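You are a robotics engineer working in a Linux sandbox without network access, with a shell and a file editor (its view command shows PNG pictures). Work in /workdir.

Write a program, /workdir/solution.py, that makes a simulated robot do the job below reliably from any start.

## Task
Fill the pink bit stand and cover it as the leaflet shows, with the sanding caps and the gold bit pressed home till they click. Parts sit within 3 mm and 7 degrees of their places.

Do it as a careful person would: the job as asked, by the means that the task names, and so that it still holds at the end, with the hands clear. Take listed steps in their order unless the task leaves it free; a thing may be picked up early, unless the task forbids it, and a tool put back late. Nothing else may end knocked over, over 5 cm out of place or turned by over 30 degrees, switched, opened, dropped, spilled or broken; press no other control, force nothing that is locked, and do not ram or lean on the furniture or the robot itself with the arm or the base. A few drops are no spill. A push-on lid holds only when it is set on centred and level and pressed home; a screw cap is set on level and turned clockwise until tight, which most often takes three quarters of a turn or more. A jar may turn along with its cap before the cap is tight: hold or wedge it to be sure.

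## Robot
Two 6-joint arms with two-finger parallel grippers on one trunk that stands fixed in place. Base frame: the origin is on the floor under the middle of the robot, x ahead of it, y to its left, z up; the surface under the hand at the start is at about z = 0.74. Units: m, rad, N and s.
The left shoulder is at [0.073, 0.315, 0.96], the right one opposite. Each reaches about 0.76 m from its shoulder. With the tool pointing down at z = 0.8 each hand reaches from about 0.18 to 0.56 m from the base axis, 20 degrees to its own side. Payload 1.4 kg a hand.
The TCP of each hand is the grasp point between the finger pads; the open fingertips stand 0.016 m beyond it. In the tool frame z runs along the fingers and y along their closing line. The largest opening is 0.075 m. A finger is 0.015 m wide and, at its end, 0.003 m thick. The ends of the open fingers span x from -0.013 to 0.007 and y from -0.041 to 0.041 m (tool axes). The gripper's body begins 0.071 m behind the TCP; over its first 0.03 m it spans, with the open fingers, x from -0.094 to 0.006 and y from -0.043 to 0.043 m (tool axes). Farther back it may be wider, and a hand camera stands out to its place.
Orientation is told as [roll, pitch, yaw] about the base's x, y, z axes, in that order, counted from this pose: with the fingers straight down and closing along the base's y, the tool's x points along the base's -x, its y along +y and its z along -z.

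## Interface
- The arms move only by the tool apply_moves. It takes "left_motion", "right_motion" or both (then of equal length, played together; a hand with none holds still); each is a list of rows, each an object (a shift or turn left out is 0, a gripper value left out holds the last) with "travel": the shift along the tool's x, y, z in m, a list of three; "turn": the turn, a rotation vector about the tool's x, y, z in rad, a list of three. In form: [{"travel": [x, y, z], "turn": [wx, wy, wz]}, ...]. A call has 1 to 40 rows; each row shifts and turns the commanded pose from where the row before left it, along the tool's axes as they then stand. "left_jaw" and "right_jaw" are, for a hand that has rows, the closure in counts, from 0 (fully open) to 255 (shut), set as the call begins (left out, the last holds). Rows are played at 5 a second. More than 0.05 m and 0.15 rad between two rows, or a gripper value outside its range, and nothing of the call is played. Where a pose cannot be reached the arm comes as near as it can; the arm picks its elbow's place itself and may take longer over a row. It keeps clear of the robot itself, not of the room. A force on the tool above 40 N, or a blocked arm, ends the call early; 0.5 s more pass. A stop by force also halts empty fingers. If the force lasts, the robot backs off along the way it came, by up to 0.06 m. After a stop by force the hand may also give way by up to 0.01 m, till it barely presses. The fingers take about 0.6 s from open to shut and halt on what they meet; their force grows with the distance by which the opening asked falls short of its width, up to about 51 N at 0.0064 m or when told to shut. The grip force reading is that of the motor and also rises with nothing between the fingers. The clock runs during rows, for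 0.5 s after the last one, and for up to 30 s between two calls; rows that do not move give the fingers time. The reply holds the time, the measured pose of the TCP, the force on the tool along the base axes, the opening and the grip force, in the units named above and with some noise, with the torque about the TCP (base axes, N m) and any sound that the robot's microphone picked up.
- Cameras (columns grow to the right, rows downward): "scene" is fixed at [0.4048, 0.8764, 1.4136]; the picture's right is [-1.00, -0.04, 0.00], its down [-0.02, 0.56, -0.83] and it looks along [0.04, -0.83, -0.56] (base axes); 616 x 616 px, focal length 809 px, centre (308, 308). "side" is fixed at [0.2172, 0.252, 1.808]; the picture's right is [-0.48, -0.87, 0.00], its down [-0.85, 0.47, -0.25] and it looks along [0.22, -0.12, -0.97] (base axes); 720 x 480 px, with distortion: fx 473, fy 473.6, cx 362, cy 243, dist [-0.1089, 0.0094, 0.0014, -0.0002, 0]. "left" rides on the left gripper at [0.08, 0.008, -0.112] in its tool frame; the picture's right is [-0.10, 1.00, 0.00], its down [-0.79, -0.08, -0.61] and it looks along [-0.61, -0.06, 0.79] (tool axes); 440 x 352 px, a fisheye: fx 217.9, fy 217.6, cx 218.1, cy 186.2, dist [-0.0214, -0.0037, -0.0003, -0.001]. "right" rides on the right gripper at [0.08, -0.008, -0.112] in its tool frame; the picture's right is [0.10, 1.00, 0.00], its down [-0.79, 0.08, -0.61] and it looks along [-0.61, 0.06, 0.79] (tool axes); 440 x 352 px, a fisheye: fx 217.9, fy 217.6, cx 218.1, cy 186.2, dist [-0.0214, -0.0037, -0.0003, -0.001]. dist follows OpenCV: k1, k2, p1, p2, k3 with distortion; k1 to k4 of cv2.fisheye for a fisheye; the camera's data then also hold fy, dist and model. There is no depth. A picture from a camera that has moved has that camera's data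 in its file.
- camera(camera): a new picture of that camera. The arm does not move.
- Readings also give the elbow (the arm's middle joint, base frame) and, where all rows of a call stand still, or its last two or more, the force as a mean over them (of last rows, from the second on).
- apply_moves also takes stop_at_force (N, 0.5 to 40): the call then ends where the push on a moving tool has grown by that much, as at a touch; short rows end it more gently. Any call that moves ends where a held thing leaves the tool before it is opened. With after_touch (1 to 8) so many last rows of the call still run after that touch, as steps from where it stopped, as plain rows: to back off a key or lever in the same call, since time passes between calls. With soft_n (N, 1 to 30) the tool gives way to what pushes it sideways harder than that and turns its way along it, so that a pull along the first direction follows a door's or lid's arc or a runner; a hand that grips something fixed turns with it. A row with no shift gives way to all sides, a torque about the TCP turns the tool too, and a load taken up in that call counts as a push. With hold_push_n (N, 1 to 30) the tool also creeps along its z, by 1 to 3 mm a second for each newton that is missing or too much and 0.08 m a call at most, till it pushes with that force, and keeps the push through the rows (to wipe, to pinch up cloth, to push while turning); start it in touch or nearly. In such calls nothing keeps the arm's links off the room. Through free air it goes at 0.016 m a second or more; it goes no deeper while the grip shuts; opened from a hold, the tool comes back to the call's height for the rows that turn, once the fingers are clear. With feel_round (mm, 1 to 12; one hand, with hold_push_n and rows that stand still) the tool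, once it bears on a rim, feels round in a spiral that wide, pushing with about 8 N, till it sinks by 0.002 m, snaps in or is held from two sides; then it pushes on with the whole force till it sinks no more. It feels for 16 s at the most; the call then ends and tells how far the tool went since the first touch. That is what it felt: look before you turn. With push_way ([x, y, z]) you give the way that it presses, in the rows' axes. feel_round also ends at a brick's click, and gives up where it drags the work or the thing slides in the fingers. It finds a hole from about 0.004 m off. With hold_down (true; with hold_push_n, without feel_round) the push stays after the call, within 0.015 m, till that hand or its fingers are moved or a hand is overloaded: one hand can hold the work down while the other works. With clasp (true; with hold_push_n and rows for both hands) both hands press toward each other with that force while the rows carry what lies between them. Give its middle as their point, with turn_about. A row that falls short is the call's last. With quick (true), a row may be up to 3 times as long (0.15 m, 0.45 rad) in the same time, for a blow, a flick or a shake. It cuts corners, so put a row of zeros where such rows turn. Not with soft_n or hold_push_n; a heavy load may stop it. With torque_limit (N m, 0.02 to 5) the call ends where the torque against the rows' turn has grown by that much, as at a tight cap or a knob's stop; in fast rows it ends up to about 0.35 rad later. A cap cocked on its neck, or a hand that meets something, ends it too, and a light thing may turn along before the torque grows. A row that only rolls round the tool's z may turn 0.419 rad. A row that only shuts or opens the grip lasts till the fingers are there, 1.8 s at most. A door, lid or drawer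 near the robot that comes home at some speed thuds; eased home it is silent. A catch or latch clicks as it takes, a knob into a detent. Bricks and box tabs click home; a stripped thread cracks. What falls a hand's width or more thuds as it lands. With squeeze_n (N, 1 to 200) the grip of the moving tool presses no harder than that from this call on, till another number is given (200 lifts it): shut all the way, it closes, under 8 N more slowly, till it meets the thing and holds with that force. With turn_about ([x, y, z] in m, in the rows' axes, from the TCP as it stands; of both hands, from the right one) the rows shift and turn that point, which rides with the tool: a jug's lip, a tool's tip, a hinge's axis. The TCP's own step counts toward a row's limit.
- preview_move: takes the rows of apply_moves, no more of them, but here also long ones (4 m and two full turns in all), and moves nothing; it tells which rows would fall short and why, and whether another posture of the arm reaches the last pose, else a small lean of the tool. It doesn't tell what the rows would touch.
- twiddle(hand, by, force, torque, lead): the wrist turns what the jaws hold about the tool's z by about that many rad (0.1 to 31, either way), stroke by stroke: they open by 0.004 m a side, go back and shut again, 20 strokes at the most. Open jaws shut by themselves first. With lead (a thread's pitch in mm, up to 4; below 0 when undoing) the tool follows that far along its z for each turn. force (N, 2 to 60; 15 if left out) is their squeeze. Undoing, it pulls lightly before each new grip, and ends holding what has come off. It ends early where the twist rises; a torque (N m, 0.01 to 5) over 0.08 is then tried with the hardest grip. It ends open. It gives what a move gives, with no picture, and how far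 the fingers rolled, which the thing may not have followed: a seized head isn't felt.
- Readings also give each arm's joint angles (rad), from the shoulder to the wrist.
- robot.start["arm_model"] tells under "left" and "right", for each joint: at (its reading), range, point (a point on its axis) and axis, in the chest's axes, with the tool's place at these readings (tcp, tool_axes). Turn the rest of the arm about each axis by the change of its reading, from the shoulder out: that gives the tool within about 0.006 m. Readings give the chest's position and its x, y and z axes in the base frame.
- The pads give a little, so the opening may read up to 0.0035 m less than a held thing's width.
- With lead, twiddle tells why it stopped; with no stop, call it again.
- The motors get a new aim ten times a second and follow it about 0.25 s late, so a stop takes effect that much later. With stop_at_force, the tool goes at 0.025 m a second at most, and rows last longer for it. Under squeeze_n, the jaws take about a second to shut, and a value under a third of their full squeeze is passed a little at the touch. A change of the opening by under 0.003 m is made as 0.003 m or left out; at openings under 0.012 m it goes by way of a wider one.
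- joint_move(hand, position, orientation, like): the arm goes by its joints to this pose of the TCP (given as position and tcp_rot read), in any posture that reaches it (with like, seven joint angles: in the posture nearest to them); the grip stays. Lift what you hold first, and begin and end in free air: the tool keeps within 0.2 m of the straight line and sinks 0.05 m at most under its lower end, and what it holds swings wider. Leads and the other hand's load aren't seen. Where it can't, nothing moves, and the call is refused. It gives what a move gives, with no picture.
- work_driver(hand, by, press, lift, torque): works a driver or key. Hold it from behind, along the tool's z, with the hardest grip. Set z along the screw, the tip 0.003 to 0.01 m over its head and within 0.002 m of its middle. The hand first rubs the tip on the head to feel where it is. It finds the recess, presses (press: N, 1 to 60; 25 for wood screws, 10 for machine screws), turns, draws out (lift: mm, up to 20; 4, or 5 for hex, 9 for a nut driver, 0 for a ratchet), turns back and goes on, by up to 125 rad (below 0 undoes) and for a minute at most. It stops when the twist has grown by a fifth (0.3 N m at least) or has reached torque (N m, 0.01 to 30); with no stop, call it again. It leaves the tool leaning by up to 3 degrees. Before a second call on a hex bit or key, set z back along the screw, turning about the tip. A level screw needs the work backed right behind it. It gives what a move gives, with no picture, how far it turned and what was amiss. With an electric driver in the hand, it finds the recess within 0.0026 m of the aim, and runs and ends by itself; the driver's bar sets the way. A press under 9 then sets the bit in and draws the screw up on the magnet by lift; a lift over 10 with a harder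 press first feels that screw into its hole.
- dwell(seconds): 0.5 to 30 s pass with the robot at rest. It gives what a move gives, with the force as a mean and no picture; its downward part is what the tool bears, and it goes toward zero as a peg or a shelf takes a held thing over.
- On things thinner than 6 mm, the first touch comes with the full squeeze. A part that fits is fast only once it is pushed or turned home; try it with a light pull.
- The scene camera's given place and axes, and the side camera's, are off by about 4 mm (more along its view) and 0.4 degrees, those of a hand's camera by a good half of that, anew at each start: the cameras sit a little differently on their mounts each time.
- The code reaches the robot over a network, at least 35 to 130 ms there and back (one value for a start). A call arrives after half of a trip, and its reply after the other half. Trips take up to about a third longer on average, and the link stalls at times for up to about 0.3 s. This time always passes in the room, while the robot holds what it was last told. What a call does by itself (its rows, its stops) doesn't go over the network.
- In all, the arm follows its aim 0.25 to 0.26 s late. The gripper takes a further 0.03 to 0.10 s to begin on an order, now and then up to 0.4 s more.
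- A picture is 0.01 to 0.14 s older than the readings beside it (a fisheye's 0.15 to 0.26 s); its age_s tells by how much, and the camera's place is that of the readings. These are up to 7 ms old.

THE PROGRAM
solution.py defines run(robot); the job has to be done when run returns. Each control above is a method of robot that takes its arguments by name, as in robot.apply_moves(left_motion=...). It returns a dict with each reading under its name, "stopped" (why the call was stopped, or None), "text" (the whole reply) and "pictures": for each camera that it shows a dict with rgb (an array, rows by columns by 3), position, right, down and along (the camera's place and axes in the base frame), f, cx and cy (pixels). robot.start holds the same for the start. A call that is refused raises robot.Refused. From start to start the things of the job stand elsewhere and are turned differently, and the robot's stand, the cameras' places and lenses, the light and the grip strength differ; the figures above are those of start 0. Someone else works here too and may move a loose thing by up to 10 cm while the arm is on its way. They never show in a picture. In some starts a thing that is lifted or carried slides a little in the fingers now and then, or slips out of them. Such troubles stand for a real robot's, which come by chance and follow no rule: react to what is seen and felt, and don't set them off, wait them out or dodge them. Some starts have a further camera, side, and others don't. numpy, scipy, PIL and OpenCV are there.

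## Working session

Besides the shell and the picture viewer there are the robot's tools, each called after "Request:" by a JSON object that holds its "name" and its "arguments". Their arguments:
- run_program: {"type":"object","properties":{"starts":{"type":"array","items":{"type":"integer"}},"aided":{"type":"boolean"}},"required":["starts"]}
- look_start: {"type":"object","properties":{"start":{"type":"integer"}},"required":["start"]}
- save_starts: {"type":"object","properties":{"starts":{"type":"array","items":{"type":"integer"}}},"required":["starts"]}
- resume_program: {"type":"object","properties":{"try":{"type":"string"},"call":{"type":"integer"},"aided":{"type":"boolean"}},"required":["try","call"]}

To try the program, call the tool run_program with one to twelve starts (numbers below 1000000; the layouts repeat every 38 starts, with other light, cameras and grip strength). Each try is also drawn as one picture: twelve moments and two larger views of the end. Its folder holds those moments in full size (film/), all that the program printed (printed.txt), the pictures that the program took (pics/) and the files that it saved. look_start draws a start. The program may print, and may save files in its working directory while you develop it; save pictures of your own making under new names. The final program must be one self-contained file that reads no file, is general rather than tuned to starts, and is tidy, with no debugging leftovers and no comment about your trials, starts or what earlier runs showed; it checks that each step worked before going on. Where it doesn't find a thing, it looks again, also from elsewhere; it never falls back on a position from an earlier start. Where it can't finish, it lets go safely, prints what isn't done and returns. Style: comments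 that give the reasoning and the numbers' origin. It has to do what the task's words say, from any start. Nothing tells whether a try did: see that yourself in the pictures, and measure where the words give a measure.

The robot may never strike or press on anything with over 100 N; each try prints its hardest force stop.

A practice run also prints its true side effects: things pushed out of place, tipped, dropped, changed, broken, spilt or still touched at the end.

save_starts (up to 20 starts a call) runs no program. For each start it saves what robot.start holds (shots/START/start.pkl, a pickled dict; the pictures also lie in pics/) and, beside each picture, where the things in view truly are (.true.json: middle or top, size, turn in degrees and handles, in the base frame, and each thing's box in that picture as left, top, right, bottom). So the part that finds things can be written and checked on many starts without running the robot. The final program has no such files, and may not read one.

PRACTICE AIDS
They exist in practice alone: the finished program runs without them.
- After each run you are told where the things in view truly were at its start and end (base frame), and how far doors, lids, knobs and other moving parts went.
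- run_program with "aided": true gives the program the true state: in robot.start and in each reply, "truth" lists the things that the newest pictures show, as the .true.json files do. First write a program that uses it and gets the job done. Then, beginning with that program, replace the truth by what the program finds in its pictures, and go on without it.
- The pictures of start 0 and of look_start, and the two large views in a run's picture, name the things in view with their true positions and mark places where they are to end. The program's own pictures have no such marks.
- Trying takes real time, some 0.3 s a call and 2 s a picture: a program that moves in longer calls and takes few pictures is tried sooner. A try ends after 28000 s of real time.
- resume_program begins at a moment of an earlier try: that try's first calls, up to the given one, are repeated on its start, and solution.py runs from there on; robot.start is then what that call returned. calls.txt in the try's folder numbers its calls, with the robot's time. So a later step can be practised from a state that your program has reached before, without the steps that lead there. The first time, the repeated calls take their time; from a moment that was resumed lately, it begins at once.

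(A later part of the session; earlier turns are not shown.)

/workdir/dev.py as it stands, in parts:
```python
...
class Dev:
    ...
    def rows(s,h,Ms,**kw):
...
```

Request:
{"name": "run_program", "arguments": {"starts": [2022,2023,2024,2025,2026,2027,2028,2029,2030,2031,2032,2033]}}

```text
start 2022: the program ran to its end; ended at 1730 s after 1052 calls; force stops 0; side effects: none; picture: runs/059_start2022/film.png
truly, at the start (base frame, m): bit stand middle [0.456, -0.027, 0.765], turned -89.0 degrees; orange polisher middle [0.49, 0.174, 0.767], turned -90.0 degrees; blue polisher middle [0.522, 0.238, 0.769], turned -90.0 degrees; green polisher middle [0.458, 0.142, 0.767], turned -90.0 degrees; yellow polisher middle [0.561, 0.203, 0.752], turned -74.0 degrees; pink polisher middle [0.462, 0.265, 0.746], turned 77.0 degrees; white polisher middle [0.458, 0.238, 0.767], turned -90.0 degrees; small mandrel middle [0.522, 0.174, 0.765], turned -90.0 degrees; medium mandrel middle [0.415, 0.254, 0.747], turned 161.0 degrees; large mandrel middle [0.565, 0.264, 0.748], turned 4.0 degrees; purple brush bit middle [0.439, 0.201, 0.768], turned 138.0 degrees; red felt bit middle [0.458, 0.174, 0.766], turned -90.0 degrees; drill handpiece middle [0.575, -0.235, 0.799], turned -90.0 degrees; clear dust cover middle [0.442, -0.321, 0.783], turned 74.0 degrees; small sanding cap middle [0.546, 0.117, 0.745], turned 119.0 degrees; medium sanding cap middle [0.376, 0.153, 0.746], turned -120.0 degrees
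truly, at the end (base frame, m): bit stand middle [0.457, -0.027, 0.765], turned -89.0 degrees; orange polisher middle [0.47, 0.073, 0.767], turned -125.0 degrees; blue polisher middle [0.471, 0.043, 0.769], turned -158.0 degrees; green polisher middle [0.471, 0.012, 0.767], turned -86.0 degrees; yellow polisher middle [0.472, -0.017, 0.767], turned 65.0 degrees; pink polisher middle [0.473, -0.047, 0.769], turned 65.0 degrees; white polisher middle [0.474, -0.077, 0.767], turned -158.0 degrees; small mandrel middle [0.439, 0.057, 0.765], turned -152.0 degrees; medium mandrel middle [0.439, 0.027, 0.767], turned 136.0 degrees; large mandrel middle [0.439, -0.004, 0.77], turned 36.0 degrees; purple brush bit middle [0.441, -0.033, 0.768], turned 50.0 degrees; red felt bit middle [0.441, -0.064, 0.766], turned 53.0 degrees; drill handpiece middle [0.459, -0.131, 0.803], turned -90.0 degrees; clear dust cover middle [0.457, -0.004, 0.787], turned 91.0 degrees; small sanding cap middle [0.44, 0.058, 0.782], turned 174.0 degrees; medium sanding cap middle [0.439, 0.027, 0.784], turned -14.0 degrees
All is in its place.

start 2023: the program ran to its end; ended at 1929 s after 1121 calls; force stops 0; side effects: none; picture: runs/059_start2023/film.png
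truly, at the start (base frame, m): bit stand middle [0.45, 0.031, 0.765], turned -30.0 degrees; orange polisher middle [0.49, 0.224, 0.767], turned -90.0 degrees; blue polisher middle [0.56, 0.222, 0.747], turned 34.0 degrees; green polisher middle [0.272, 0.344, 0.746], turned -87.0 degrees; yellow polisher middle [0.395, 0.279, 0.746], turned -179.0 degrees; pink polisher middle [0.522, 0.192, 0.769], turned -90.0 degrees; white polisher middle [0.392, 0.314, 0.746], turned 90.0 degrees; small mandrel middle [0.522, 0.224, 0.765], turned -90.0 degrees; medium mandrel middle [0.458, 0.256, 0.767], turned -90.0 degrees; large mandrel middle [0.429, 0.174, 0.754], turned 179.0 degrees; purple brush bit middle [0.522, 0.256, 0.767], turned -90.0 degrees; red felt bit middle [0.394, 0.153, 0.746], turned -62.0 degrees; drill handpiece middle [0.581, -0.197, 0.799], turned -95.0 degrees; clear dust cover middle [0.4, -0.262, 0.781], turned -118.0 degrees; small sanding cap middle [0.421, 0.201, 0.753], turned -90.0 degrees; medium sanding cap middle [0.552, 0.339, 0.747], turned -96.0 degrees
truly, at the end (base frame, m): bit stand middle [0.45, 0.031, 0.765], turned -30.0 degrees; orange polisher middle [0.372, 0.093, 0.767], turned -100.0 degrees; blue polisher middle [0.397, 0.079, 0.77], turned 172.0 degrees; green polisher middle [0.424, 0.064, 0.767], turned -95.0 degrees; yellow polisher middle [0.45, 0.049, 0.767], turned -167.0 degrees; pink polisher middle [0.476, 0.034, 0.769], turned -88.0 degrees; white polisher middle [0.502, 0.02, 0.767], turned 115.0 degrees; medium mandrel middle [0.396, 0.044, 0.768], turned -178.0 degrees; large mandrel middle [0.421, 0.03, 0.77], turned 45.0 degrees; purple brush bit middle [0.447, 0.014, 0.767], turned -122.0 degrees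; red felt bit middle [0.473, 0.0, 0.766], turned -97.0 degrees; drill handpiece middle [0.54, -0.02, 0.803], turned -78.0 degrees; clear dust cover middle [0.43, 0.043, 0.787], turned -29.0 degrees; small sanding cap middle [0.369, 0.058, 0.782], turned 150.0 degrees; medium sanding cap middle [0.396, 0.044, 0.784], turned 166.0 degrees; large sanding cap middle [0.421, 0.03, 0.786], turned 45.0 degrees
Setback: the fingers did not close on the yellow
Setback: the left arm stopped: stopped in row 2 (left hand): the held thing left the tool; the commanded pose is now the measured one
All is in its place.

start 2024: the program ran to its end; ended at 2102 s after 1113 calls; force stops 0; side effects: none; picture: runs/059_start2024/film.png
truly, at the start (base frame, m): bit stand middle [0.455, 0.01, 0.765], turned -90.0 degrees; orange polisher middle [0.415, 0.146, 0.756], turned -1.0 degrees; blue polisher middle [0.522, 0.288, 0.77], turned -90.0 degrees; green polisher middle [0.458, 0.192, 0.767], turned -90.0 degrees; yellow polisher middle [0.531, 0.338, 0.746], turned -130.0 degrees; pink polisher middle [0.522, 0.175, 0.768], turned 139.0 degrees; white polisher middle [0.458, 0.288, 0.767], turned -90.0 degrees; small mandrel middle [0.522, 0.224, 0.765], turned -90.0 degrees; medium mandrel middle [0.563, 0.17, 0.746], turned 114.0 degrees; large mandrel middle [0.417, 0.193, 0.754], turned 136.0 degrees; purple brush bit middle [0.494, 0.284, 0.767], turned -63.0 degrees; red felt bit middle [0.458, 0.224, 0.766], turned -90.0 degrees; drill handpiece middle [0.575, -0.185, 0.799], turned -90.0 degrees; clear dust cover middle [0.493, -0.245, 0.783], turned -90.0 degrees; small sanding cap middle [0.547, 0.223, 0.751], turned 89.0 degrees; medium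 sanding cap middle [0.376, 0.286, 0.747], turned 40.0 degrees
truly, at the end (base frame, m): bit stand middle [0.455, 0.01, 0.765], turned -90.0 degrees; orange polisher middle [0.47, 0.109, 0.767], turned -36.0 degrees; blue polisher middle [0.471, 0.079, 0.769], turned -127.0 degrees; green polisher middle [0.471, 0.049, 0.767], turned -38.0 degrees; yellow polisher middle [0.471, 0.019, 0.767], turned -56.0 degrees; pink polisher middle [0.47, -0.011, 0.77], turned -25.0 degrees; white polisher middle [0.471, -0.041, 0.767], turned -135.0 degrees; small mandrel middle [0.439, 0.094, 0.765], turned -131.0 degrees; medium mandrel middle [0.439, 0.064, 0.768], turned 3.0 degrees; large mandrel middle [0.439, 0.033, 0.77], turned 74.0 degrees; purple brush bit middle [0.438, 0.003, 0.767], turned -113.0 degrees; red felt bit middle [0.439, -0.026, 0.766], turned -135.0 degrees; drill handpiece middle [0.455, -0.094, 0.803], turned -107.0 degrees; clear dust cover middle [0.455, 0.033, 0.787], turned -90.0 degrees; small sanding cap middle [0.439, 0.094, 0.782], turned -121.0 degrees; medium sanding cap middle [0.438, 0.063, 0.784], turned -52.0 degrees
Setback: the left arm stopped: stopped in row 27 (left hand): the held thing left the tool; the commanded pose is now the measured one
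All is in its place.

start 2025: the program ran to its end; ended at 1761 s after 975 calls; force stops 0; side effects: none; picture: runs/059_start2025/film.png
truly, at the start (base frame, m): bit stand middle [0.455, -0.09, 0.765], turned -90.0 degrees; orange polisher middle [0.55, 0.245, 0.746], turned 74.0 degrees; blue polisher middle [0.522, 0.188, 0.769], turned -90.0 degrees; green polisher middle [0.432, 0.214, 0.746], turned 85.0 degrees; yellow polisher middle [0.405, 0.21, 0.747], turned -143.0 degrees; pink polisher middle [0.604, 0.102, 0.746], turned 35.0 degrees; white polisher middle [0.458, 0.188, 0.767], turned -90.0 degrees; small mandrel middle [0.522, 0.124, 0.765], turned -90.0 degrees; medium mandrel middle [0.458, 0.156, 0.767], turned -90.0 degrees; large mandrel middle [0.591, 0.174, 0.748], turned 7.0 degrees; purple brush bit middle [0.409, 0.067, 0.746], turned -106.0 degrees; red felt bit middle [0.458, 0.124, 0.766], turned -90.0 degrees; drill handpiece middle [0.575, -0.285, 0.799], turned -90.0 degrees; clear dust cover middle [0.459, -0.39, 0.783], turned 132.0 degrees; small sanding cap middle [0.422, 0.1, 0.753], turned -90.0 degrees; medium sanding cap middle [0.422, 0.18, 0.755], turned -90.0 degrees
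truly, at the end (base frame, m): bit stand middle [0.455, -0.09, 0.765], turned -90.0 degrees; orange polisher middle [0.471, 0.009, 0.767], turned 64.0 degrees; blue polisher middle [0.471, -0.02, 0.77], turned -145.0 degrees; green polisher middle [0.471, -0.051, 0.767], turned 105.0 degrees; yellow polisher middle [0.471, -0.081, 0.767], turned 87.0 degrees; pink polisher middle [0.471, -0.111, 0.769], turned 94.0 degrees; white polisher middle [0.471, -0.141, 0.767], turned -66.0 degrees; medium mandrel middle [0.439, -0.036, 0.767], turned -61.0 degrees; large mandrel middle [0.438, -0.066, 0.77], turned -66.0 degrees; purple brush bit middle [0.439, -0.096, 0.768], turned 160.0 degrees; red felt bit middle [0.439, -0.126, 0.766], turned -147.0 degrees; drill handpiece middle [0.455, -0.194, 0.803], turned -75.0 degrees; clear dust cover middle [0.455, -0.066, 0.787], turned 90.0 degrees; small sanding cap middle [0.44, -0.005, 0.782], turned -116.0 degrees; medium sanding cap middle [0.439, -0.036, 0.784], turned -136.0 degrees; large sanding cap middle [0.438, -0.066, 0.786], turned -128.0 degrees
Setback: the fingers did not close on the green
All is in its place.

start 2026: the program ran to its end; ended at 3068 s after 1392 calls; force stops 0; side effects: none; picture: runs/059_start2026/film.png
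truly, at the start (base frame, m): bit stand middle [0.474, 0.08, 0.765], turned 180.0 degrees; orange polisher middle [0.592, 0.215, 0.746], turned -74.0 degrees; blue polisher middle [0.633, 0.279, 0.746], turned 156.0 degrees; green polisher middle [0.499, 0.232, 0.766], turned -149.0 degrees; yellow polisher middle [0.54, 0.306, 0.767], turned -90.0 degrees; pink polisher middle [0.615, 0.244, 0.747], turned 103.0 degrees; white polisher middle [0.508, 0.338, 0.767], turned -90.0 degrees; small mandrel middle [0.572, 0.274, 0.765], turned -90.0 degrees; medium mandrel middle [0.513, 0.393, 0.746], turned -103.0 degrees; large mandrel middle [0.635, 0.321, 0.748], turned 17.0 degrees; purple brush bit middle [0.54, 0.274, 0.767], turned 68.0 degrees; red felt bit middle [0.508, 0.274, 0.766], turned -90.0 degrees; drill handpiece middle [0.637, -0.099, 0.799], turned -81.0 degrees; clear dust cover middle [0.515, -0.161, 0.783], turned 47.0 degrees; small sanding cap middle [0.472, 0.25, 0.753], turned -90.0 degrees; medium sanding cap middle [0.472, 0.33, 0.755], turned -90.0 degrees
truly, at the end (base frame, m): bit stand middle [0.474, 0.08, 0.765], turned 180.0 degrees; orange polisher middle [0.574, 0.063, 0.767], turned 15.0 degrees; blue polisher middle [0.544, 0.063, 0.77], turned 155.0 degrees; green polisher middle [0.513, 0.064, 0.767], turned 65.0 degrees; yellow polisher middle [0.483, 0.064, 0.767], turned -95.0 degrees; pink polisher middle [0.454, 0.063, 0.77], turned 6.0 degrees; white polisher middle [0.424, 0.064, 0.767], turned -104.0 degrees; small mandrel middle [0.56, 0.094, 0.766], turned -110.0 degrees; medium mandrel middle [0.528, 0.095, 0.767], turned 58.0 degrees; large mandrel middle [0.499, 0.096, 0.77], turned -136.0 degrees; purple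 brush bit middle [0.469, 0.096, 0.768], turned 76.0 degrees; red felt bit middle [0.439, 0.095, 0.767], turned 83.0 degrees; drill handpiece middle [0.371, 0.08, 0.803], turned -49.0 degrees; clear dust cover middle [0.499, 0.079, 0.787], turned -1.0 degrees; small sanding cap middle [0.56, 0.094, 0.782], turned -36.0 degrees; medium sanding cap middle [0.528, 0.094, 0.784], turned 92.0 degrees
Setback: the left arm stopped: stopped in row 4 (left hand): the held thing left the tool; the commanded pose is now the measured one
Setback: the green has to be taken anew
Setback: the blue cannot be put in as it is held
All is in its place.

start 2027: the program ran to its end; ended at 2524 s after 1471 calls; force stops 0; side effects: none; picture: runs/059_start2027/film.png
truly, at the start (base frame, m): bit stand middle [0.466, -0.059, 0.765], turned 154.0 degrees; orange polisher middle [0.573, 0.118, 0.746], turned 77.0 degrees; blue polisher middle [0.502, 0.301, 0.746], turned -4.0 degrees; green polisher middle [0.431, 0.146, 0.752], turned -170.0 degrees; yellow polisher middle [0.582, 0.248, 0.746], turned -176.0 degrees; pink polisher middle [0.522, 0.142, 0.769], turned -90.0 degrees; white polisher middle [0.458, 0.238, 0.767], turned -90.0 degrees; small mandrel middle [0.522, 0.174, 0.765], turned -90.0 degrees; medium mandrel middle [0.586, 0.209, 0.746], turned 165.0 degrees; large mandrel middle [0.409, 0.264, 0.753], turned -2.0 degrees; purple brush bit middle [0.493, 0.222, 0.768], turned 30.0 degrees; red felt bit middle [0.553, 0.176, 0.752], turned 7.0 degrees; drill handpiece middle [0.571, -0.218, 0.799], turned -86.0 degrees; clear dust cover middle [0.442, -0.32, 0.781], turned -53.0 degrees; small sanding cap middle [0.501, 0.115, 0.745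], turned -145.0 degrees; medium sanding cap middle [0.422, 0.23, 0.755], turned -90.0 degrees
truly, at the end (base frame, m): bit stand middle [0.466, -0.059, 0.765], turned 154.0 degrees; orange polisher middle [0.548, -0.118, 0.767], turned 59.0 degrees; blue polisher middle [0.522, -0.104, 0.769], turned 18.0 degrees; green polisher middle [0.495, -0.091, 0.767], turned 49.0 degrees; yellow polisher middle [0.468, -0.078, 0.767], turned 98.0 degrees; pink polisher middle [0.441, -0.065, 0.769], turned -121.0 degrees; white polisher middle [0.414, -0.052, 0.767], turned 127.0 degrees; medium mandrel middle [0.522, -0.069, 0.767], turned -163.0 degrees; large mandrel middle [0.495, -0.056, 0.77], turned -3.0 degrees; purple brush bit middle [0.469, -0.042, 0.767], turned 120.0 degrees; red felt bit middle [0.442, -0.03, 0.766], turned -139.0 degrees; drill handpiece middle [0.374, -0.013, 0.803], turned -31.0 degrees; clear dust cover middle [0.488, -0.071, 0.787], turned -26.0 degrees; small sanding cap middle [0.55, -0.083, 0.782], turned 46.0 degrees; medium sanding cap middle [0.522, -0.069, 0.784], turned -132.0 degrees; large sanding cap middle [0.494, -0.057, 0.786], turned 165.0 degrees
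Setback: the large mandrel cannot be put in as it is held
Setback: the left arm stopped: stopped in row 15 (left hand): the held thing left the tool; the commanded pose is now the measured one
Setback: the purple is no longer where it was
All is in its place.

start 2028: the program ran to its end; ended at 2487 s after 1404 calls; force stops 0; side effects: none; picture: runs/059_start2028/film.png
truly, at the start (base frame, m): bit stand middle [0.485, -0.003, 0.765], turned -10.0 degrees; orange polisher middle [0.621, 0.25, 0.745], turned 148.0 degrees; blue polisher middle [0.507, 0.159, 0.746], turned -77.0 degrees; green polisher middle [0.616, 0.208, 0.746], turned 178.0 degrees; yellow polisher middle [0.435, 0.137, 0.746], turned 80.0 degrees; pink polisher middle [0.614, 0.292, 0.746], turned 137.0 degrees; white polisher middle [0.537, 0.259, 0.767], turned -163.0 degrees; small mandrel middle [0.572, 0.224, 0.765], turned -90.0 degrees; medium mandrel middle [0.508, 0.256, 0.767], turned -90.0 degrees; large mandrel middle [0.571, 0.173, 0.764], turned -107.0 degrees; purple brush bit middle [0.458, 0.31, 0.747], turned -136.0 degrees; red felt bit middle [0.5, 0.359, 0.746], turned -77.0 degrees; drill handpiece middle [0.623, -0.19, 0.799], turned -87.0 degrees; clear dust cover middle [0.544, -0.254, 0.783], turned -87.0 degrees; small sanding cap middle [0.485, 0.238, 0.751], turned 2.0 degrees; medium sanding cap middle [0.472, 0.28, 0.755], turned -90.0 degrees
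truly, at the end (base frame, m): bit stand middle [0.485, -0.003, 0.765], turned -10.0 degrees; orange polisher middle [0.39, 0.031, 0.767], turned 145.0 degrees; blue polisher middle [0.419, 0.025, 0.769], turned 23.0 degrees; green polisher middle [0.449, 0.019, 0.767], turned 52.0 degrees; yellow polisher middle [0.478, 0.014, 0.767], turned 20.0 degrees; pink polisher middle [0.507, 0.009, 0.77], turned 25.0 degrees; white polisher middle [0.537, 0.003, 0.767], turned -107.0 degrees; medium mandrel middle [0.429, -0.009, 0.768], turned -155.0 degrees; large mandrel middle [0.457, -0.015, 0.77], turned 152.0 degrees; purple brush bit middle [0.487, -0.02, 0.768], turned 26.0 degrees; red felt bit middle [0.517, -0.025, 0.766], turned 35.0 degrees; drill handpiece middle [0.586, -0.022, 0.803], turned -74.0 degrees; clear dust cover middle [0.46, 0.001, 0.787], turned -10.0 degrees; small sanding cap middle [0.399, -0.003, 0.782], turned 138.0 degrees; medium sanding cap middle [0.429, -0.008, 0.784], turned -143.0 degrees; large sanding cap middle [0.457, -0.016, 0.786], turned -50.0 degrees
Setback: the fingers do not get round the small cap
Setback: the left arm stopped: stopped in row 5 (left hand): the held thing left the tool; the commanded pose is now the measured one
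Setback: the fingers did not close on the small cap
Setback: the small cap cannot be put in as it is held
Setback: the cover does not sit
All is in its place.

start 2029: the program ran to its end; ended at 1787 s after 1068 calls; force stops 0; side effects: none; picture: runs/059_start2029/film.png
truly, at the start (base frame, m): bit stand middle [0.448, -0.108, 0.765], turned 6.0 degrees; orange polisher middle [0.422, 0.02, 0.752], turned -145.0 degrees; blue polisher middle [0.571, 0.084, 0.746], turned -156.0 degrees; green polisher middle [0.458, 0.042, 0.767], turned -90.0 degrees; yellow polisher middle [0.401, 0.081, 0.752], turned 102.0 degrees; pink polisher middle [0.659, 0.192, 0.746], turned -108.0 degrees; white polisher middle [0.458, 0.138, 0.767], turned -90.0 degrees; small mandrel middle [0.522, 0.074, 0.765], turned -90.0 degrees; medium mandrel middle [0.458, 0.106, 0.767], turned -90.0 degrees; large mandrel middle [0.566, 0.11, 0.748], turned 131.0 degrees; purple brush bit middle [0.395, 0.159, 0.746], turned 121.0 degrees; red felt bit middle [0.458, 0.074, 0.766], turned -90.0 degrees; drill handpiece middle [0.575, -0.335, 0.799], turned -90.0 degrees; clear dust cover middle [0.461, -0.423, 0.783], turned -51.0 degrees; small sanding cap middle [0.422, 0.05, 0.753], turned -90.0 degrees; medium sanding cap middle [0.422, 0.13, 0.755], turned -90.0 degrees
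truly, at the end (base frame, m): bit stand middle [0.448, -0.108, 0.765], turned 6.0 degrees; orange polisher middle [0.348, -0.102, 0.767], turned 119.0 degrees; blue polisher middle [0.378, -0.099, 0.769], turned -99.0 degrees; green polisher middle [0.408, -0.096, 0.767], turned -55.0 degrees; yellow polisher middle [0.437, -0.092, 0.767], turned -1.0 degrees; pink polisher middle [0.467, -0.09, 0.769], turned 11.0 degrees; white polisher middle [0.497, -0.086, 0.767], turned -54.0 degrees; medium mandrel middle [0.396, -0.13, 0.767], turned 170.0 degrees; large mandrel middle [0.426, -0.127, 0.77], turned -157.0 degrees; purple brush bit middle [0.455, -0.123, 0.767], turned 40.0 degrees; red felt bit middle [0.485, -0.12, 0.767], turned -101.0 degrees; drill handpiece middle [0.551, -0.098, 0.803], turned -57.0 degrees; clear dust cover middle [0.425, -0.109, 0.787], turned 6.0 degrees; small sanding cap middle [0.367, -0.131, 0.782], turned 63.0 degrees; medium sanding cap middle [0.397, -0.13, 0.784], turned -129.0 degrees; large sanding cap middle [0.427, -0.127, 0.787], turned -61.0 degrees
Setback: a straight move is out of reach
All is in its place.

start 2030: the program ran to its end; ended at 2294 s after 1268 calls; force stops 0; side effects: none; picture: runs/059_start2030/film.png
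truly, at the start (base frame, m): bit stand middle [0.488, -0.044, 0.765], turned 170.0 degrees; orange polisher middle [0.583, 0.184, 0.746], turned 8.0 degrees; blue polisher middle [0.585, 0.15, 0.746], turned -13.0 degrees; green polisher middle [0.415, 0.167, 0.752], turned 131.0 degrees; yellow polisher middle [0.49, 0.206, 0.767], turned -90.0 degrees; pink polisher middle [0.537, 0.116, 0.746], turned 91.0 degrees; white polisher middle [0.458, 0.238, 0.767], turned -90.0 degrees; small mandrel middle [0.522, 0.174, 0.765], turned -90.0 degrees; medium mandrel middle [0.412, 0.204, 0.752], turned -176.0 degrees; large mandrel middle [0.49, 0.238, 0.77], turned -90.0 degrees; purple brush bit middle [0.522, 0.206, 0.767], turned -90.0 degrees; red felt bit middle [0.555, 0.208, 0.747], turned 122.0 degrees; drill handpiece middle [0.575, -0.235, 0.799], turned -90.0 degrees; clear dust cover middle [0.43, -0.306, 0.782], turned -117.0 degrees; small sanding cap middle [0.442, 0.107, 0.745], turned -51.0 degrees; medium sanding cap middle [0.377, 0.114, 0.747], turned -122.0 degrees
truly, at the end (base frame, m): bit stand middle [0.488, -0.044, 0.765], turned 170.0 degrees; orange polisher middle [0.584, -0.076, 0.767], turned -55.0 degrees; blue polisher middle [0.554, -0.071, 0.769], turned 125.0 degrees; green polisher middle [0.524, -0.066, 0.767], turned 66.0 degrees; yellow polisher middle [0.494, -0.061, 0.767], turned -38.0 degrees; pink polisher middle [0.465, -0.056, 0.769], turned 95.0 degrees; white polisher middle [0.435, -0.051, 0.767], turned -146.0 degrees; medium mandrel middle [0.545, -0.036, 0.768], turned -44.0 degrees; large mandrel middle [0.515, -0.033, 0.77], turned -137.0 degrees; purple brush bit middle [0.484, -0.027, 0.768], turned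 -60.0 degrees; red felt bit middle [0.456, -0.023, 0.767], turned -42.0 degrees; drill handpiece middle [0.386, -0.027, 0.803], turned -60.0 degrees; clear dust cover middle [0.513, -0.047, 0.787], turned -10.0 degrees; small sanding cap middle [0.575, -0.043, 0.782], turned 51.0 degrees; medium sanding cap middle [0.545, -0.036, 0.784], turned 74.0 degrees; large sanding cap middle [0.515, -0.033, 0.786], turned 38.0 degrees
Setback: the pink is not in its place
Setback: the pink is not in its place
Setback: the small cap is no longer where it was
Setback: no way to take the red
All is in its place.

start 2031: the program ran to its end; ended at 1957 s after 1136 calls; force stops 0; side effects: none; picture: runs/059_start2031/film.png
truly, at the start (base frame, m): bit stand middle [0.472, -0.006, 0.765], turned 143.0 degrees; orange polisher middle [0.609, 0.229, 0.747], turned 34.0 degrees; blue polisher middle [0.612, 0.186, 0.747], turned 43.0 degrees; green polisher middle [0.545, 0.168, 0.746], turned 86.0 degrees; yellow polisher middle [0.6, 0.272, 0.752], turned 158.0 degrees; pink polisher middle [0.446, 0.188, 0.746], turned -43.0 degrees; white polisher middle [0.465, 0.31, 0.752], turned -49.0 degrees; small mandrel middle [0.572, 0.224, 0.765], turned -90.0 degrees; medium mandrel middle [0.508, 0.256, 0.767], turned -90.0 degrees; large mandrel middle [0.615, 0.305, 0.753], turned -71.0 degrees; purple brush bit middle [0.572, 0.256, 0.767], turned -90.0 degrees; red felt bit middle [0.508, 0.224, 0.766], turned -90.0 degrees; drill handpiece middle [0.625, -0.185, 0.799], turned -90.0 degrees; clear dust cover middle [0.469, -0.264, 0.782], turned -25.0 degrees; small sanding cap middle [0.472, 0.2, 0.753], turned -90.0 degrees; medium sanding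 cap middle [0.475, 0.174, 0.752], turned 130.0 degrees
truly, at the end (base frame, m): bit stand middle [0.472, -0.006, 0.765], turned 143.0 degrees; orange polisher middle [0.542, -0.078, 0.767], turned 48.0 degrees; blue polisher middle [0.518, -0.061, 0.77], turned 88.0 degrees; green polisher middle [0.494, -0.042, 0.767], turned 88.0 degrees; yellow polisher middle [0.47, -0.024, 0.767], turned 87.0 degrees; pink polisher middle [0.446, -0.006, 0.77], turned 6.0 degrees; white polisher middle [0.421, 0.012, 0.767], turned 89.0 degrees; medium mandrel middle [0.526, -0.026, 0.768], turned -62.0 degrees; large mandrel middle [0.501, -0.008, 0.77], turned 18.0 degrees; purple brush bit middle [0.476, 0.01, 0.768], turned -112.0 degrees; red felt bit middle [0.452, 0.028, 0.767], turned -116.0 degrees; drill handpiece middle [0.389, 0.057, 0.803], turned -48.0 degrees; clear dust cover middle [0.491, -0.02, 0.787], turned -36.0 degrees; small sanding cap middle [0.55, -0.044, 0.783], turned -142.0 degrees; medium sanding cap middle [0.526, -0.026, 0.784], turned -163.0 degrees; large sanding cap middle [0.501, -0.008, 0.786], turned -114.0 degrees
Setback: the fingers did not close on the yellow
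Setback: the fingers did not close on the yellow
All is in its place.

start 2032: the program ran to its end; ended at 2092 s after 1160 calls; force stops 0; side effects: none; picture: runs/059_start2032/film.png
truly, at the start (base frame, m): bit stand middle [0.529, -0.087, 0.765], turned 93.0 degrees; orange polisher middle [0.54, 0.124, 0.767], turned -90.0 degrees; blue polisher middle [0.572, 0.188, 0.769], turned -90.0 degrees; green polisher middle [0.61, 0.167, 0.752], turned -80.0 degrees; yellow polisher middle [0.54, 0.156, 0.767], turned -90.0 degrees; pink polisher middle [0.603, 0.124, 0.752], turned -180.0 degrees; white polisher middle [0.596, 0.08, 0.752], turned -179.0 degrees; small mandrel middle [0.572, 0.124, 0.765], turned -90.0 degrees; medium mandrel middle [0.533, 0.227, 0.746], turned 60.0 degrees; large mandrel middle [0.607, 0.207, 0.748], turned 138.0 degrees; purple brush bit middle [0.572, 0.156, 0.767], turned -90.0 degrees; red felt bit middle [0.45, 0.053, 0.746], turned -82.0 degrees; drill handpiece middle [0.627, -0.3, 0.799], turned -86.0 degrees; clear dust cover middle [0.57, -0.396, 0.783], turned -13.0 degrees; small sanding cap middle [0.472, 0.1, 0.753], turned -90.0 degrees; medium sanding cap middle [0.472, 0.18, 0.755], turned -90.0 degrees
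truly, at the end (base frame, m): bit stand middle [0.529, -0.087, 0.765], turned 93.0 degrees; orange polisher middle [0.518, -0.186, 0.767], turned -155.0 degrees; blue polisher middle [0.517, -0.157, 0.769], turned -132.0 degrees; green polisher middle [0.516, -0.128, 0.767], turned 28.0 degrees; yellow polisher middle [0.514, -0.097, 0.767], turned -110.0 degrees; pink polisher middle [0.512, -0.068, 0.77], turned 109.0 degrees; white polisher middle [0.511, -0.037, 0.767], turned 67.0 degrees; small mandrel middle [0.55, -0.17, 0.766], turned -135.0 degrees; medium mandrel middle [0.547, -0.14, 0.767], turned 20.0 degrees; large mandrel middle [0.547, -0.11, 0.77], turned 50.0 degrees; purple brush bit middle [0.545, -0.08, 0.767], turned 178.0 degrees; red felt bit middle [0.543, -0.05, 0.766], turned -31.0 degrees; drill handpiece middle [0.524, 0.017, 0.803], turned -59.0 degrees; clear dust cover middle [0.531, -0.111, 0.787], turned 93.0 degrees; small sanding cap middle [0.55, -0.169, 0.782], turned 20.0 degrees; medium sanding cap middle [0.547, -0.139, 0.784], turned -102.0 degrees
Setback: the right arm stopped: stopped in row 8 (right hand): the held thing left the tool; the commanded pose is now the measured one
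Setback: the right arm stopped: stopped in row 9 (right hand): the held thing left the tool; the commanded pose is now the measured one
All is in its place.

start 2033: the program ran to its end; ended at 1678 s after 968 calls; force stops 0; side effects: none; picture: runs/059_start2033/film.png
truly, at the start (base frame, m): bit stand middle [0.44, -0.03, 0.765], turned 54.0 degrees; orange polisher middle [0.588, 0.163, 0.746], turned -170.0 degrees; blue polisher middle [0.522, 0.238, 0.769], turned -90.0 degrees; green polisher middle [0.565, 0.234, 0.746], turned -8.0 degrees; yellow polisher middle [0.421, 0.151, 0.752], turned -108.0 degrees; pink polisher middle [0.548, 0.125, 0.747], turned -6.0 degrees; white polisher middle [0.546, 0.204, 0.752], turned -174.0 degrees; small mandrel middle [0.522, 0.174, 0.765], turned -90.0 degrees; medium mandrel middle [0.458, 0.206, 0.767], turned -90.0 degrees; large mandrel middle [0.443, 0.264, 0.748], turned 88.0 degrees; purple brush bit middle [0.506, 0.277, 0.746], turned 72.0 degrees; red felt bit middle [0.458, 0.174, 0.766], turned -90.0 degrees; drill handpiece middle [0.564, -0.241, 0.799], turned -73.0 degrees; clear dust cover middle [0.453, -0.324, 0.782], turned -65.0 degrees; small sanding cap middle [0.417, 0.126, 0.751], turned 60.0 degrees; medium sanding cap middle [0.422, 0.23, 0.755], turned -90.0 degrees
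truly, at the end (base frame, m): bit stand middle [0.44, -0.03, 0.765], turned 54.0 degrees; orange polisher middle [0.368, -0.102, 0.767], turned 67.0 degrees; blue polisher middle [0.385, -0.077, 0.77], turned -152.0 degrees; green polisher middle [0.404, -0.053, 0.767], turned -61.0 degrees; yellow polisher middle [0.421, -0.028, 0.767], turned 149.0 degrees; pink polisher middle [0.439, -0.004, 0.77], turned 10.0 degrees; white polisher middle [0.456, 0.02, 0.767], turned 39.0 degrees; medium mandrel middle [0.42, -0.084, 0.768], turned -69.0 degrees; large mandrel middle [0.438, -0.059, 0.77], turned 10.0 degrees; purple brush bit middle [0.457, -0.035, 0.768], turned 161.0 degrees; red felt bit middle [0.474, -0.011, 0.767], turned -112.0 degrees; drill handpiece middle [0.5, 0.053, 0.803], turned -45.0 degrees; clear dust cover middle [0.425, -0.049, 0.787], turned 53.0 degrees; small sanding cap middle [0.402, -0.107, 0.782], turned -156.0 degrees; medium sanding cap middle [0.419, -0.084, 0.784], turned -157.0 degrees; large sanding cap middle [0.437, -0.059, 0.786], turned -139.0 degrees
All is in its place.
```

```bash
cd /workdir; md5sum solution.py; ls runs/059_start2030 runs/059_start2030/film; ls runs/059_start2030/pics | tail -8; python -c "
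from PIL import Image; import glob
for f in sorted(glob.glob('runs/059_start2030/film/*'))[-4:]+['runs/059_start2030/film.png']:
    if f.endswith('png'): print(f,Image.open(f).size)"
```

```text
7563dd972de8f046677a65d61e7261ae  solution.py
runs/059_start2030:
calls.txt
film
film.png
pics
printed.txt
solution.py

runs/059_start2030/film:
00_0s.png
01_37s.png
02_100s.png
03_213s.png
04_339s.png
05_530s.png
06_733s.png
07_908s.png
08_1120s.png
09_1532s.png
10_1886s.png
11_2294s.png
993_left.json
993_left.png
995_left.json
995_left.png
997_left.json
997_left.png
999_left.json
999_left.png
runs/059_start2030/film/08_1120s.png (640, 400)
runs/059_start2030/film/09_1532s.png (640, 400)
runs/059_start2030/film/10_1886s.png (640, 400)
runs/059_start2030/film/11_2294s.png (640, 400)
runs/059_start2030/film.png (1280, 1000)
```

View /workdir/runs/059_start2030/film.png

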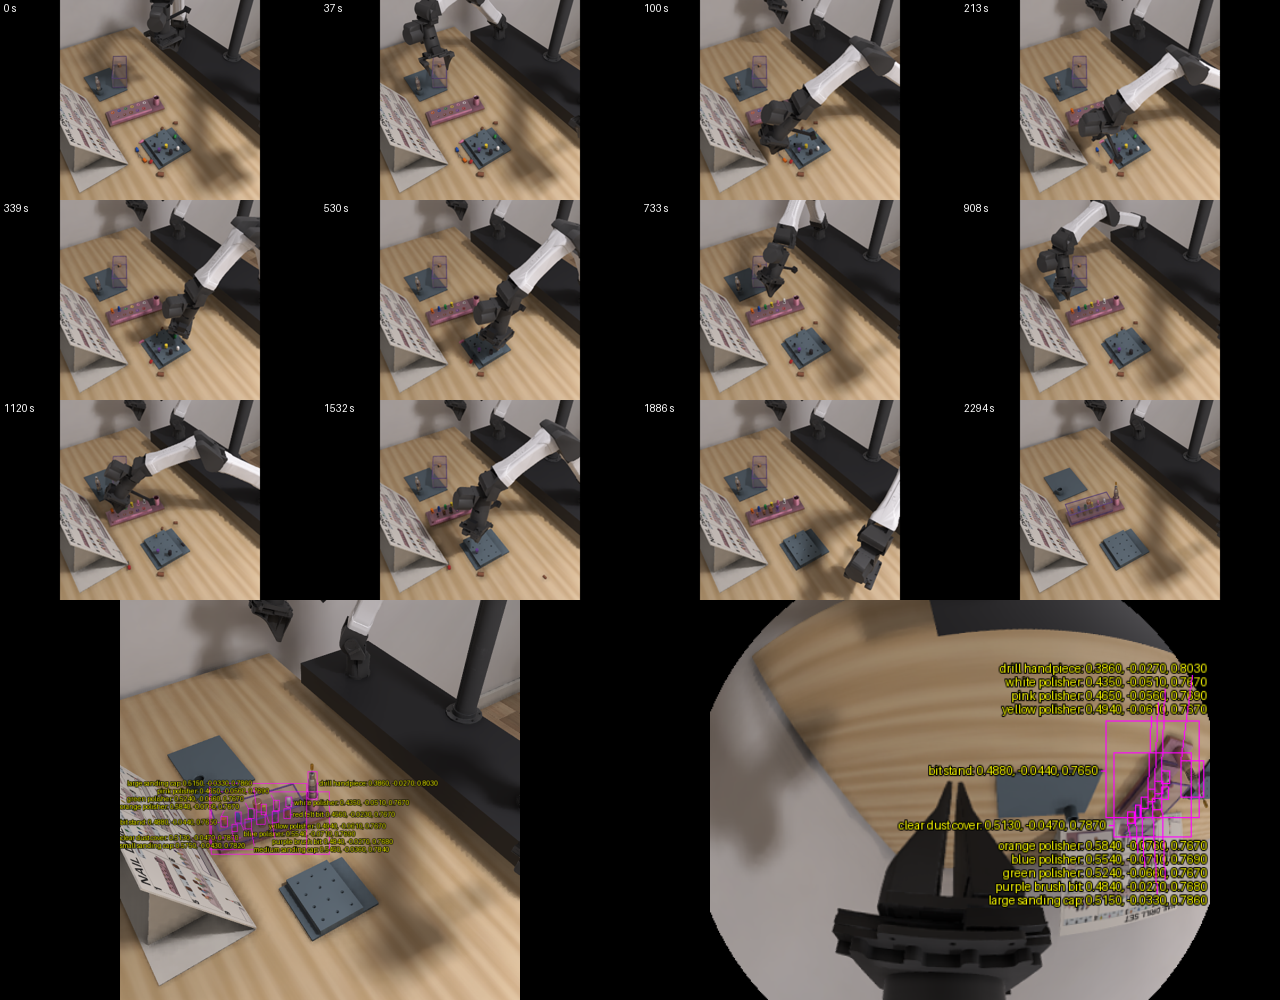

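```bash
cd /workdir; cat > /tmp/ends.py <<'EOF'
import sys,glob,os,cv2,numpy as np
run=sys.argv[1]; rows=[]; films=[]
for d in sorted(glob.glob(f'/workdir/runs/{run}_start*')):
    fs=sorted((f for f in glob.glob(d+'/pics/*.png') if 'left' in f or 'right' in f),key=lambda f:int(os.path.basename(f).split('_')[0]))
    im=cv2.imread(fs[-1])[10:230,70:370]; im=cv2.resize(im,None,fx=1.6,fy=1.6,interpolation=cv2.INTER_CUBIC); im=cv2.convertScaleAbs(im,alpha=1.3)
    cv2.putText(im,d[-4:],(5,24),0,0.8,(0,255,255),2); rows.append(im)
    fl=sorted(glob.glob(d+'/film/*.png')); a,b=cv2.imread(fl[0])[60:400,120:520],cv2.imread(fl[-1])[60:400,120:520]
    p=np.hstack([cv2.resize(x,None,fx=.6,fy=.6,interpolation=cv2.INTER_AREA) for x in (a,b)]); cv2.putText(p,d[-4:],(5,20),0,0.6,(0,255,255),2); films.append(cv2.convertScaleAbs(p,alpha=1.25))
for name,L in (('a',rows),('b',films)):
    L+=[0*L[0]]*(-len(L)%4); cv2.imwrite(f'/workdir/view/{name}.png',np.vstack([np.hstack(L[i:i+4]) for i in range(0,len(L),4)]))
EOF
python /tmp/ends.py 059
```

```text
(no output)
```

View /workdir/view/a.png

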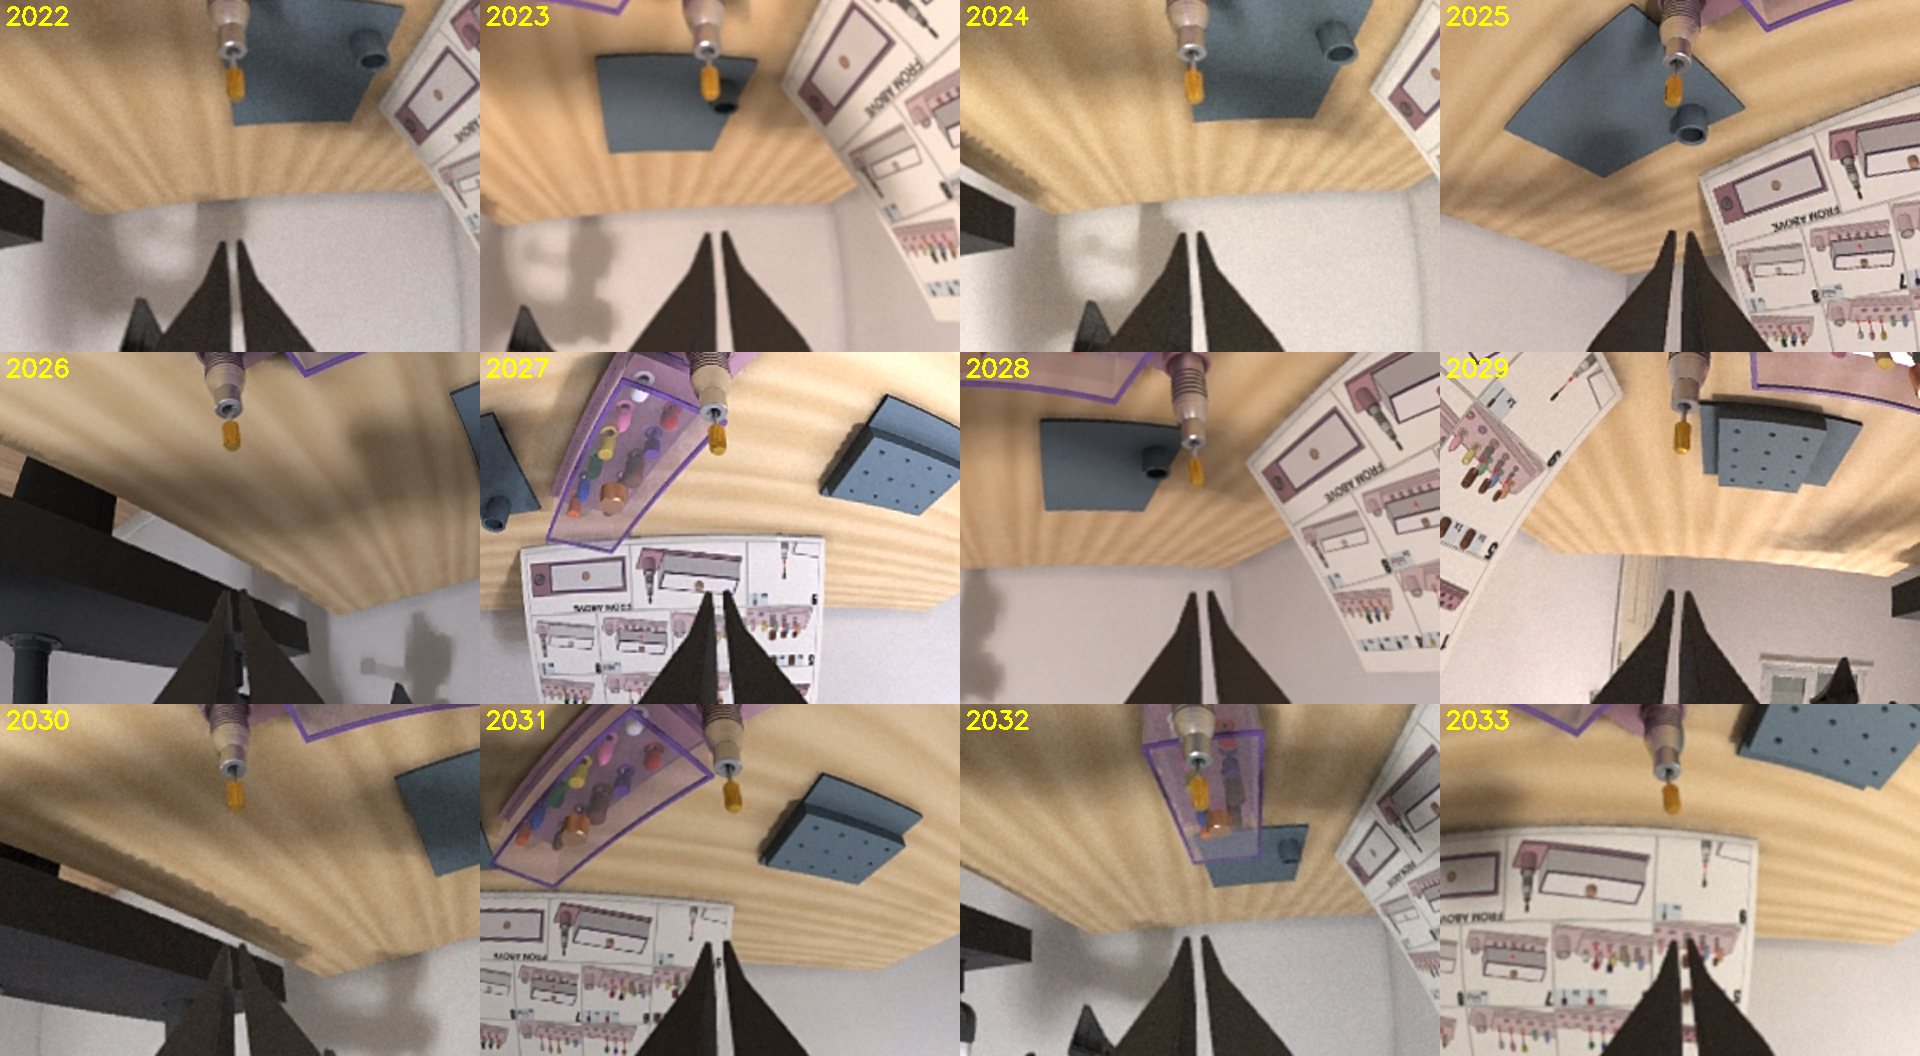

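View /workdir/view/b.png

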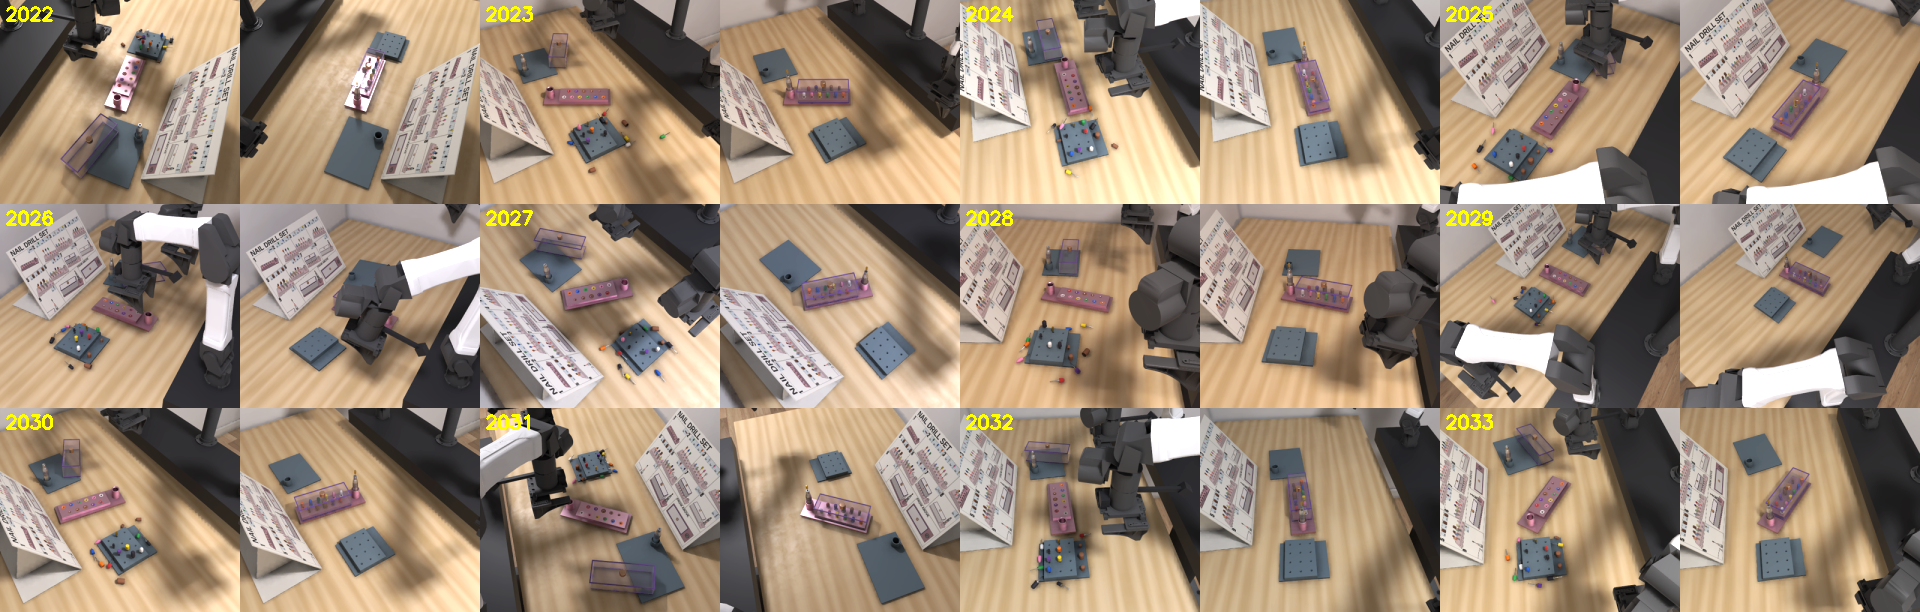

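```bash
cd /workdir; ls runs/059_start2026/film; tail -5 runs/059_start2026/calls.txt
```

```text
00_0s.png
01_41s.png
02_139s.png
03_240s.png
04_394s.png
05_798s.png
06_995s.png
07_1374s.png
08_1696s.png
09_2089s.png
10_2847s.png
11_3068s.png
1388 3056.8 s apply_moves
1389 3057.0 s camera
1390 3061.8 s apply_moves
1391 3061.9 s camera
1392 3067.7 s apply_moves
```

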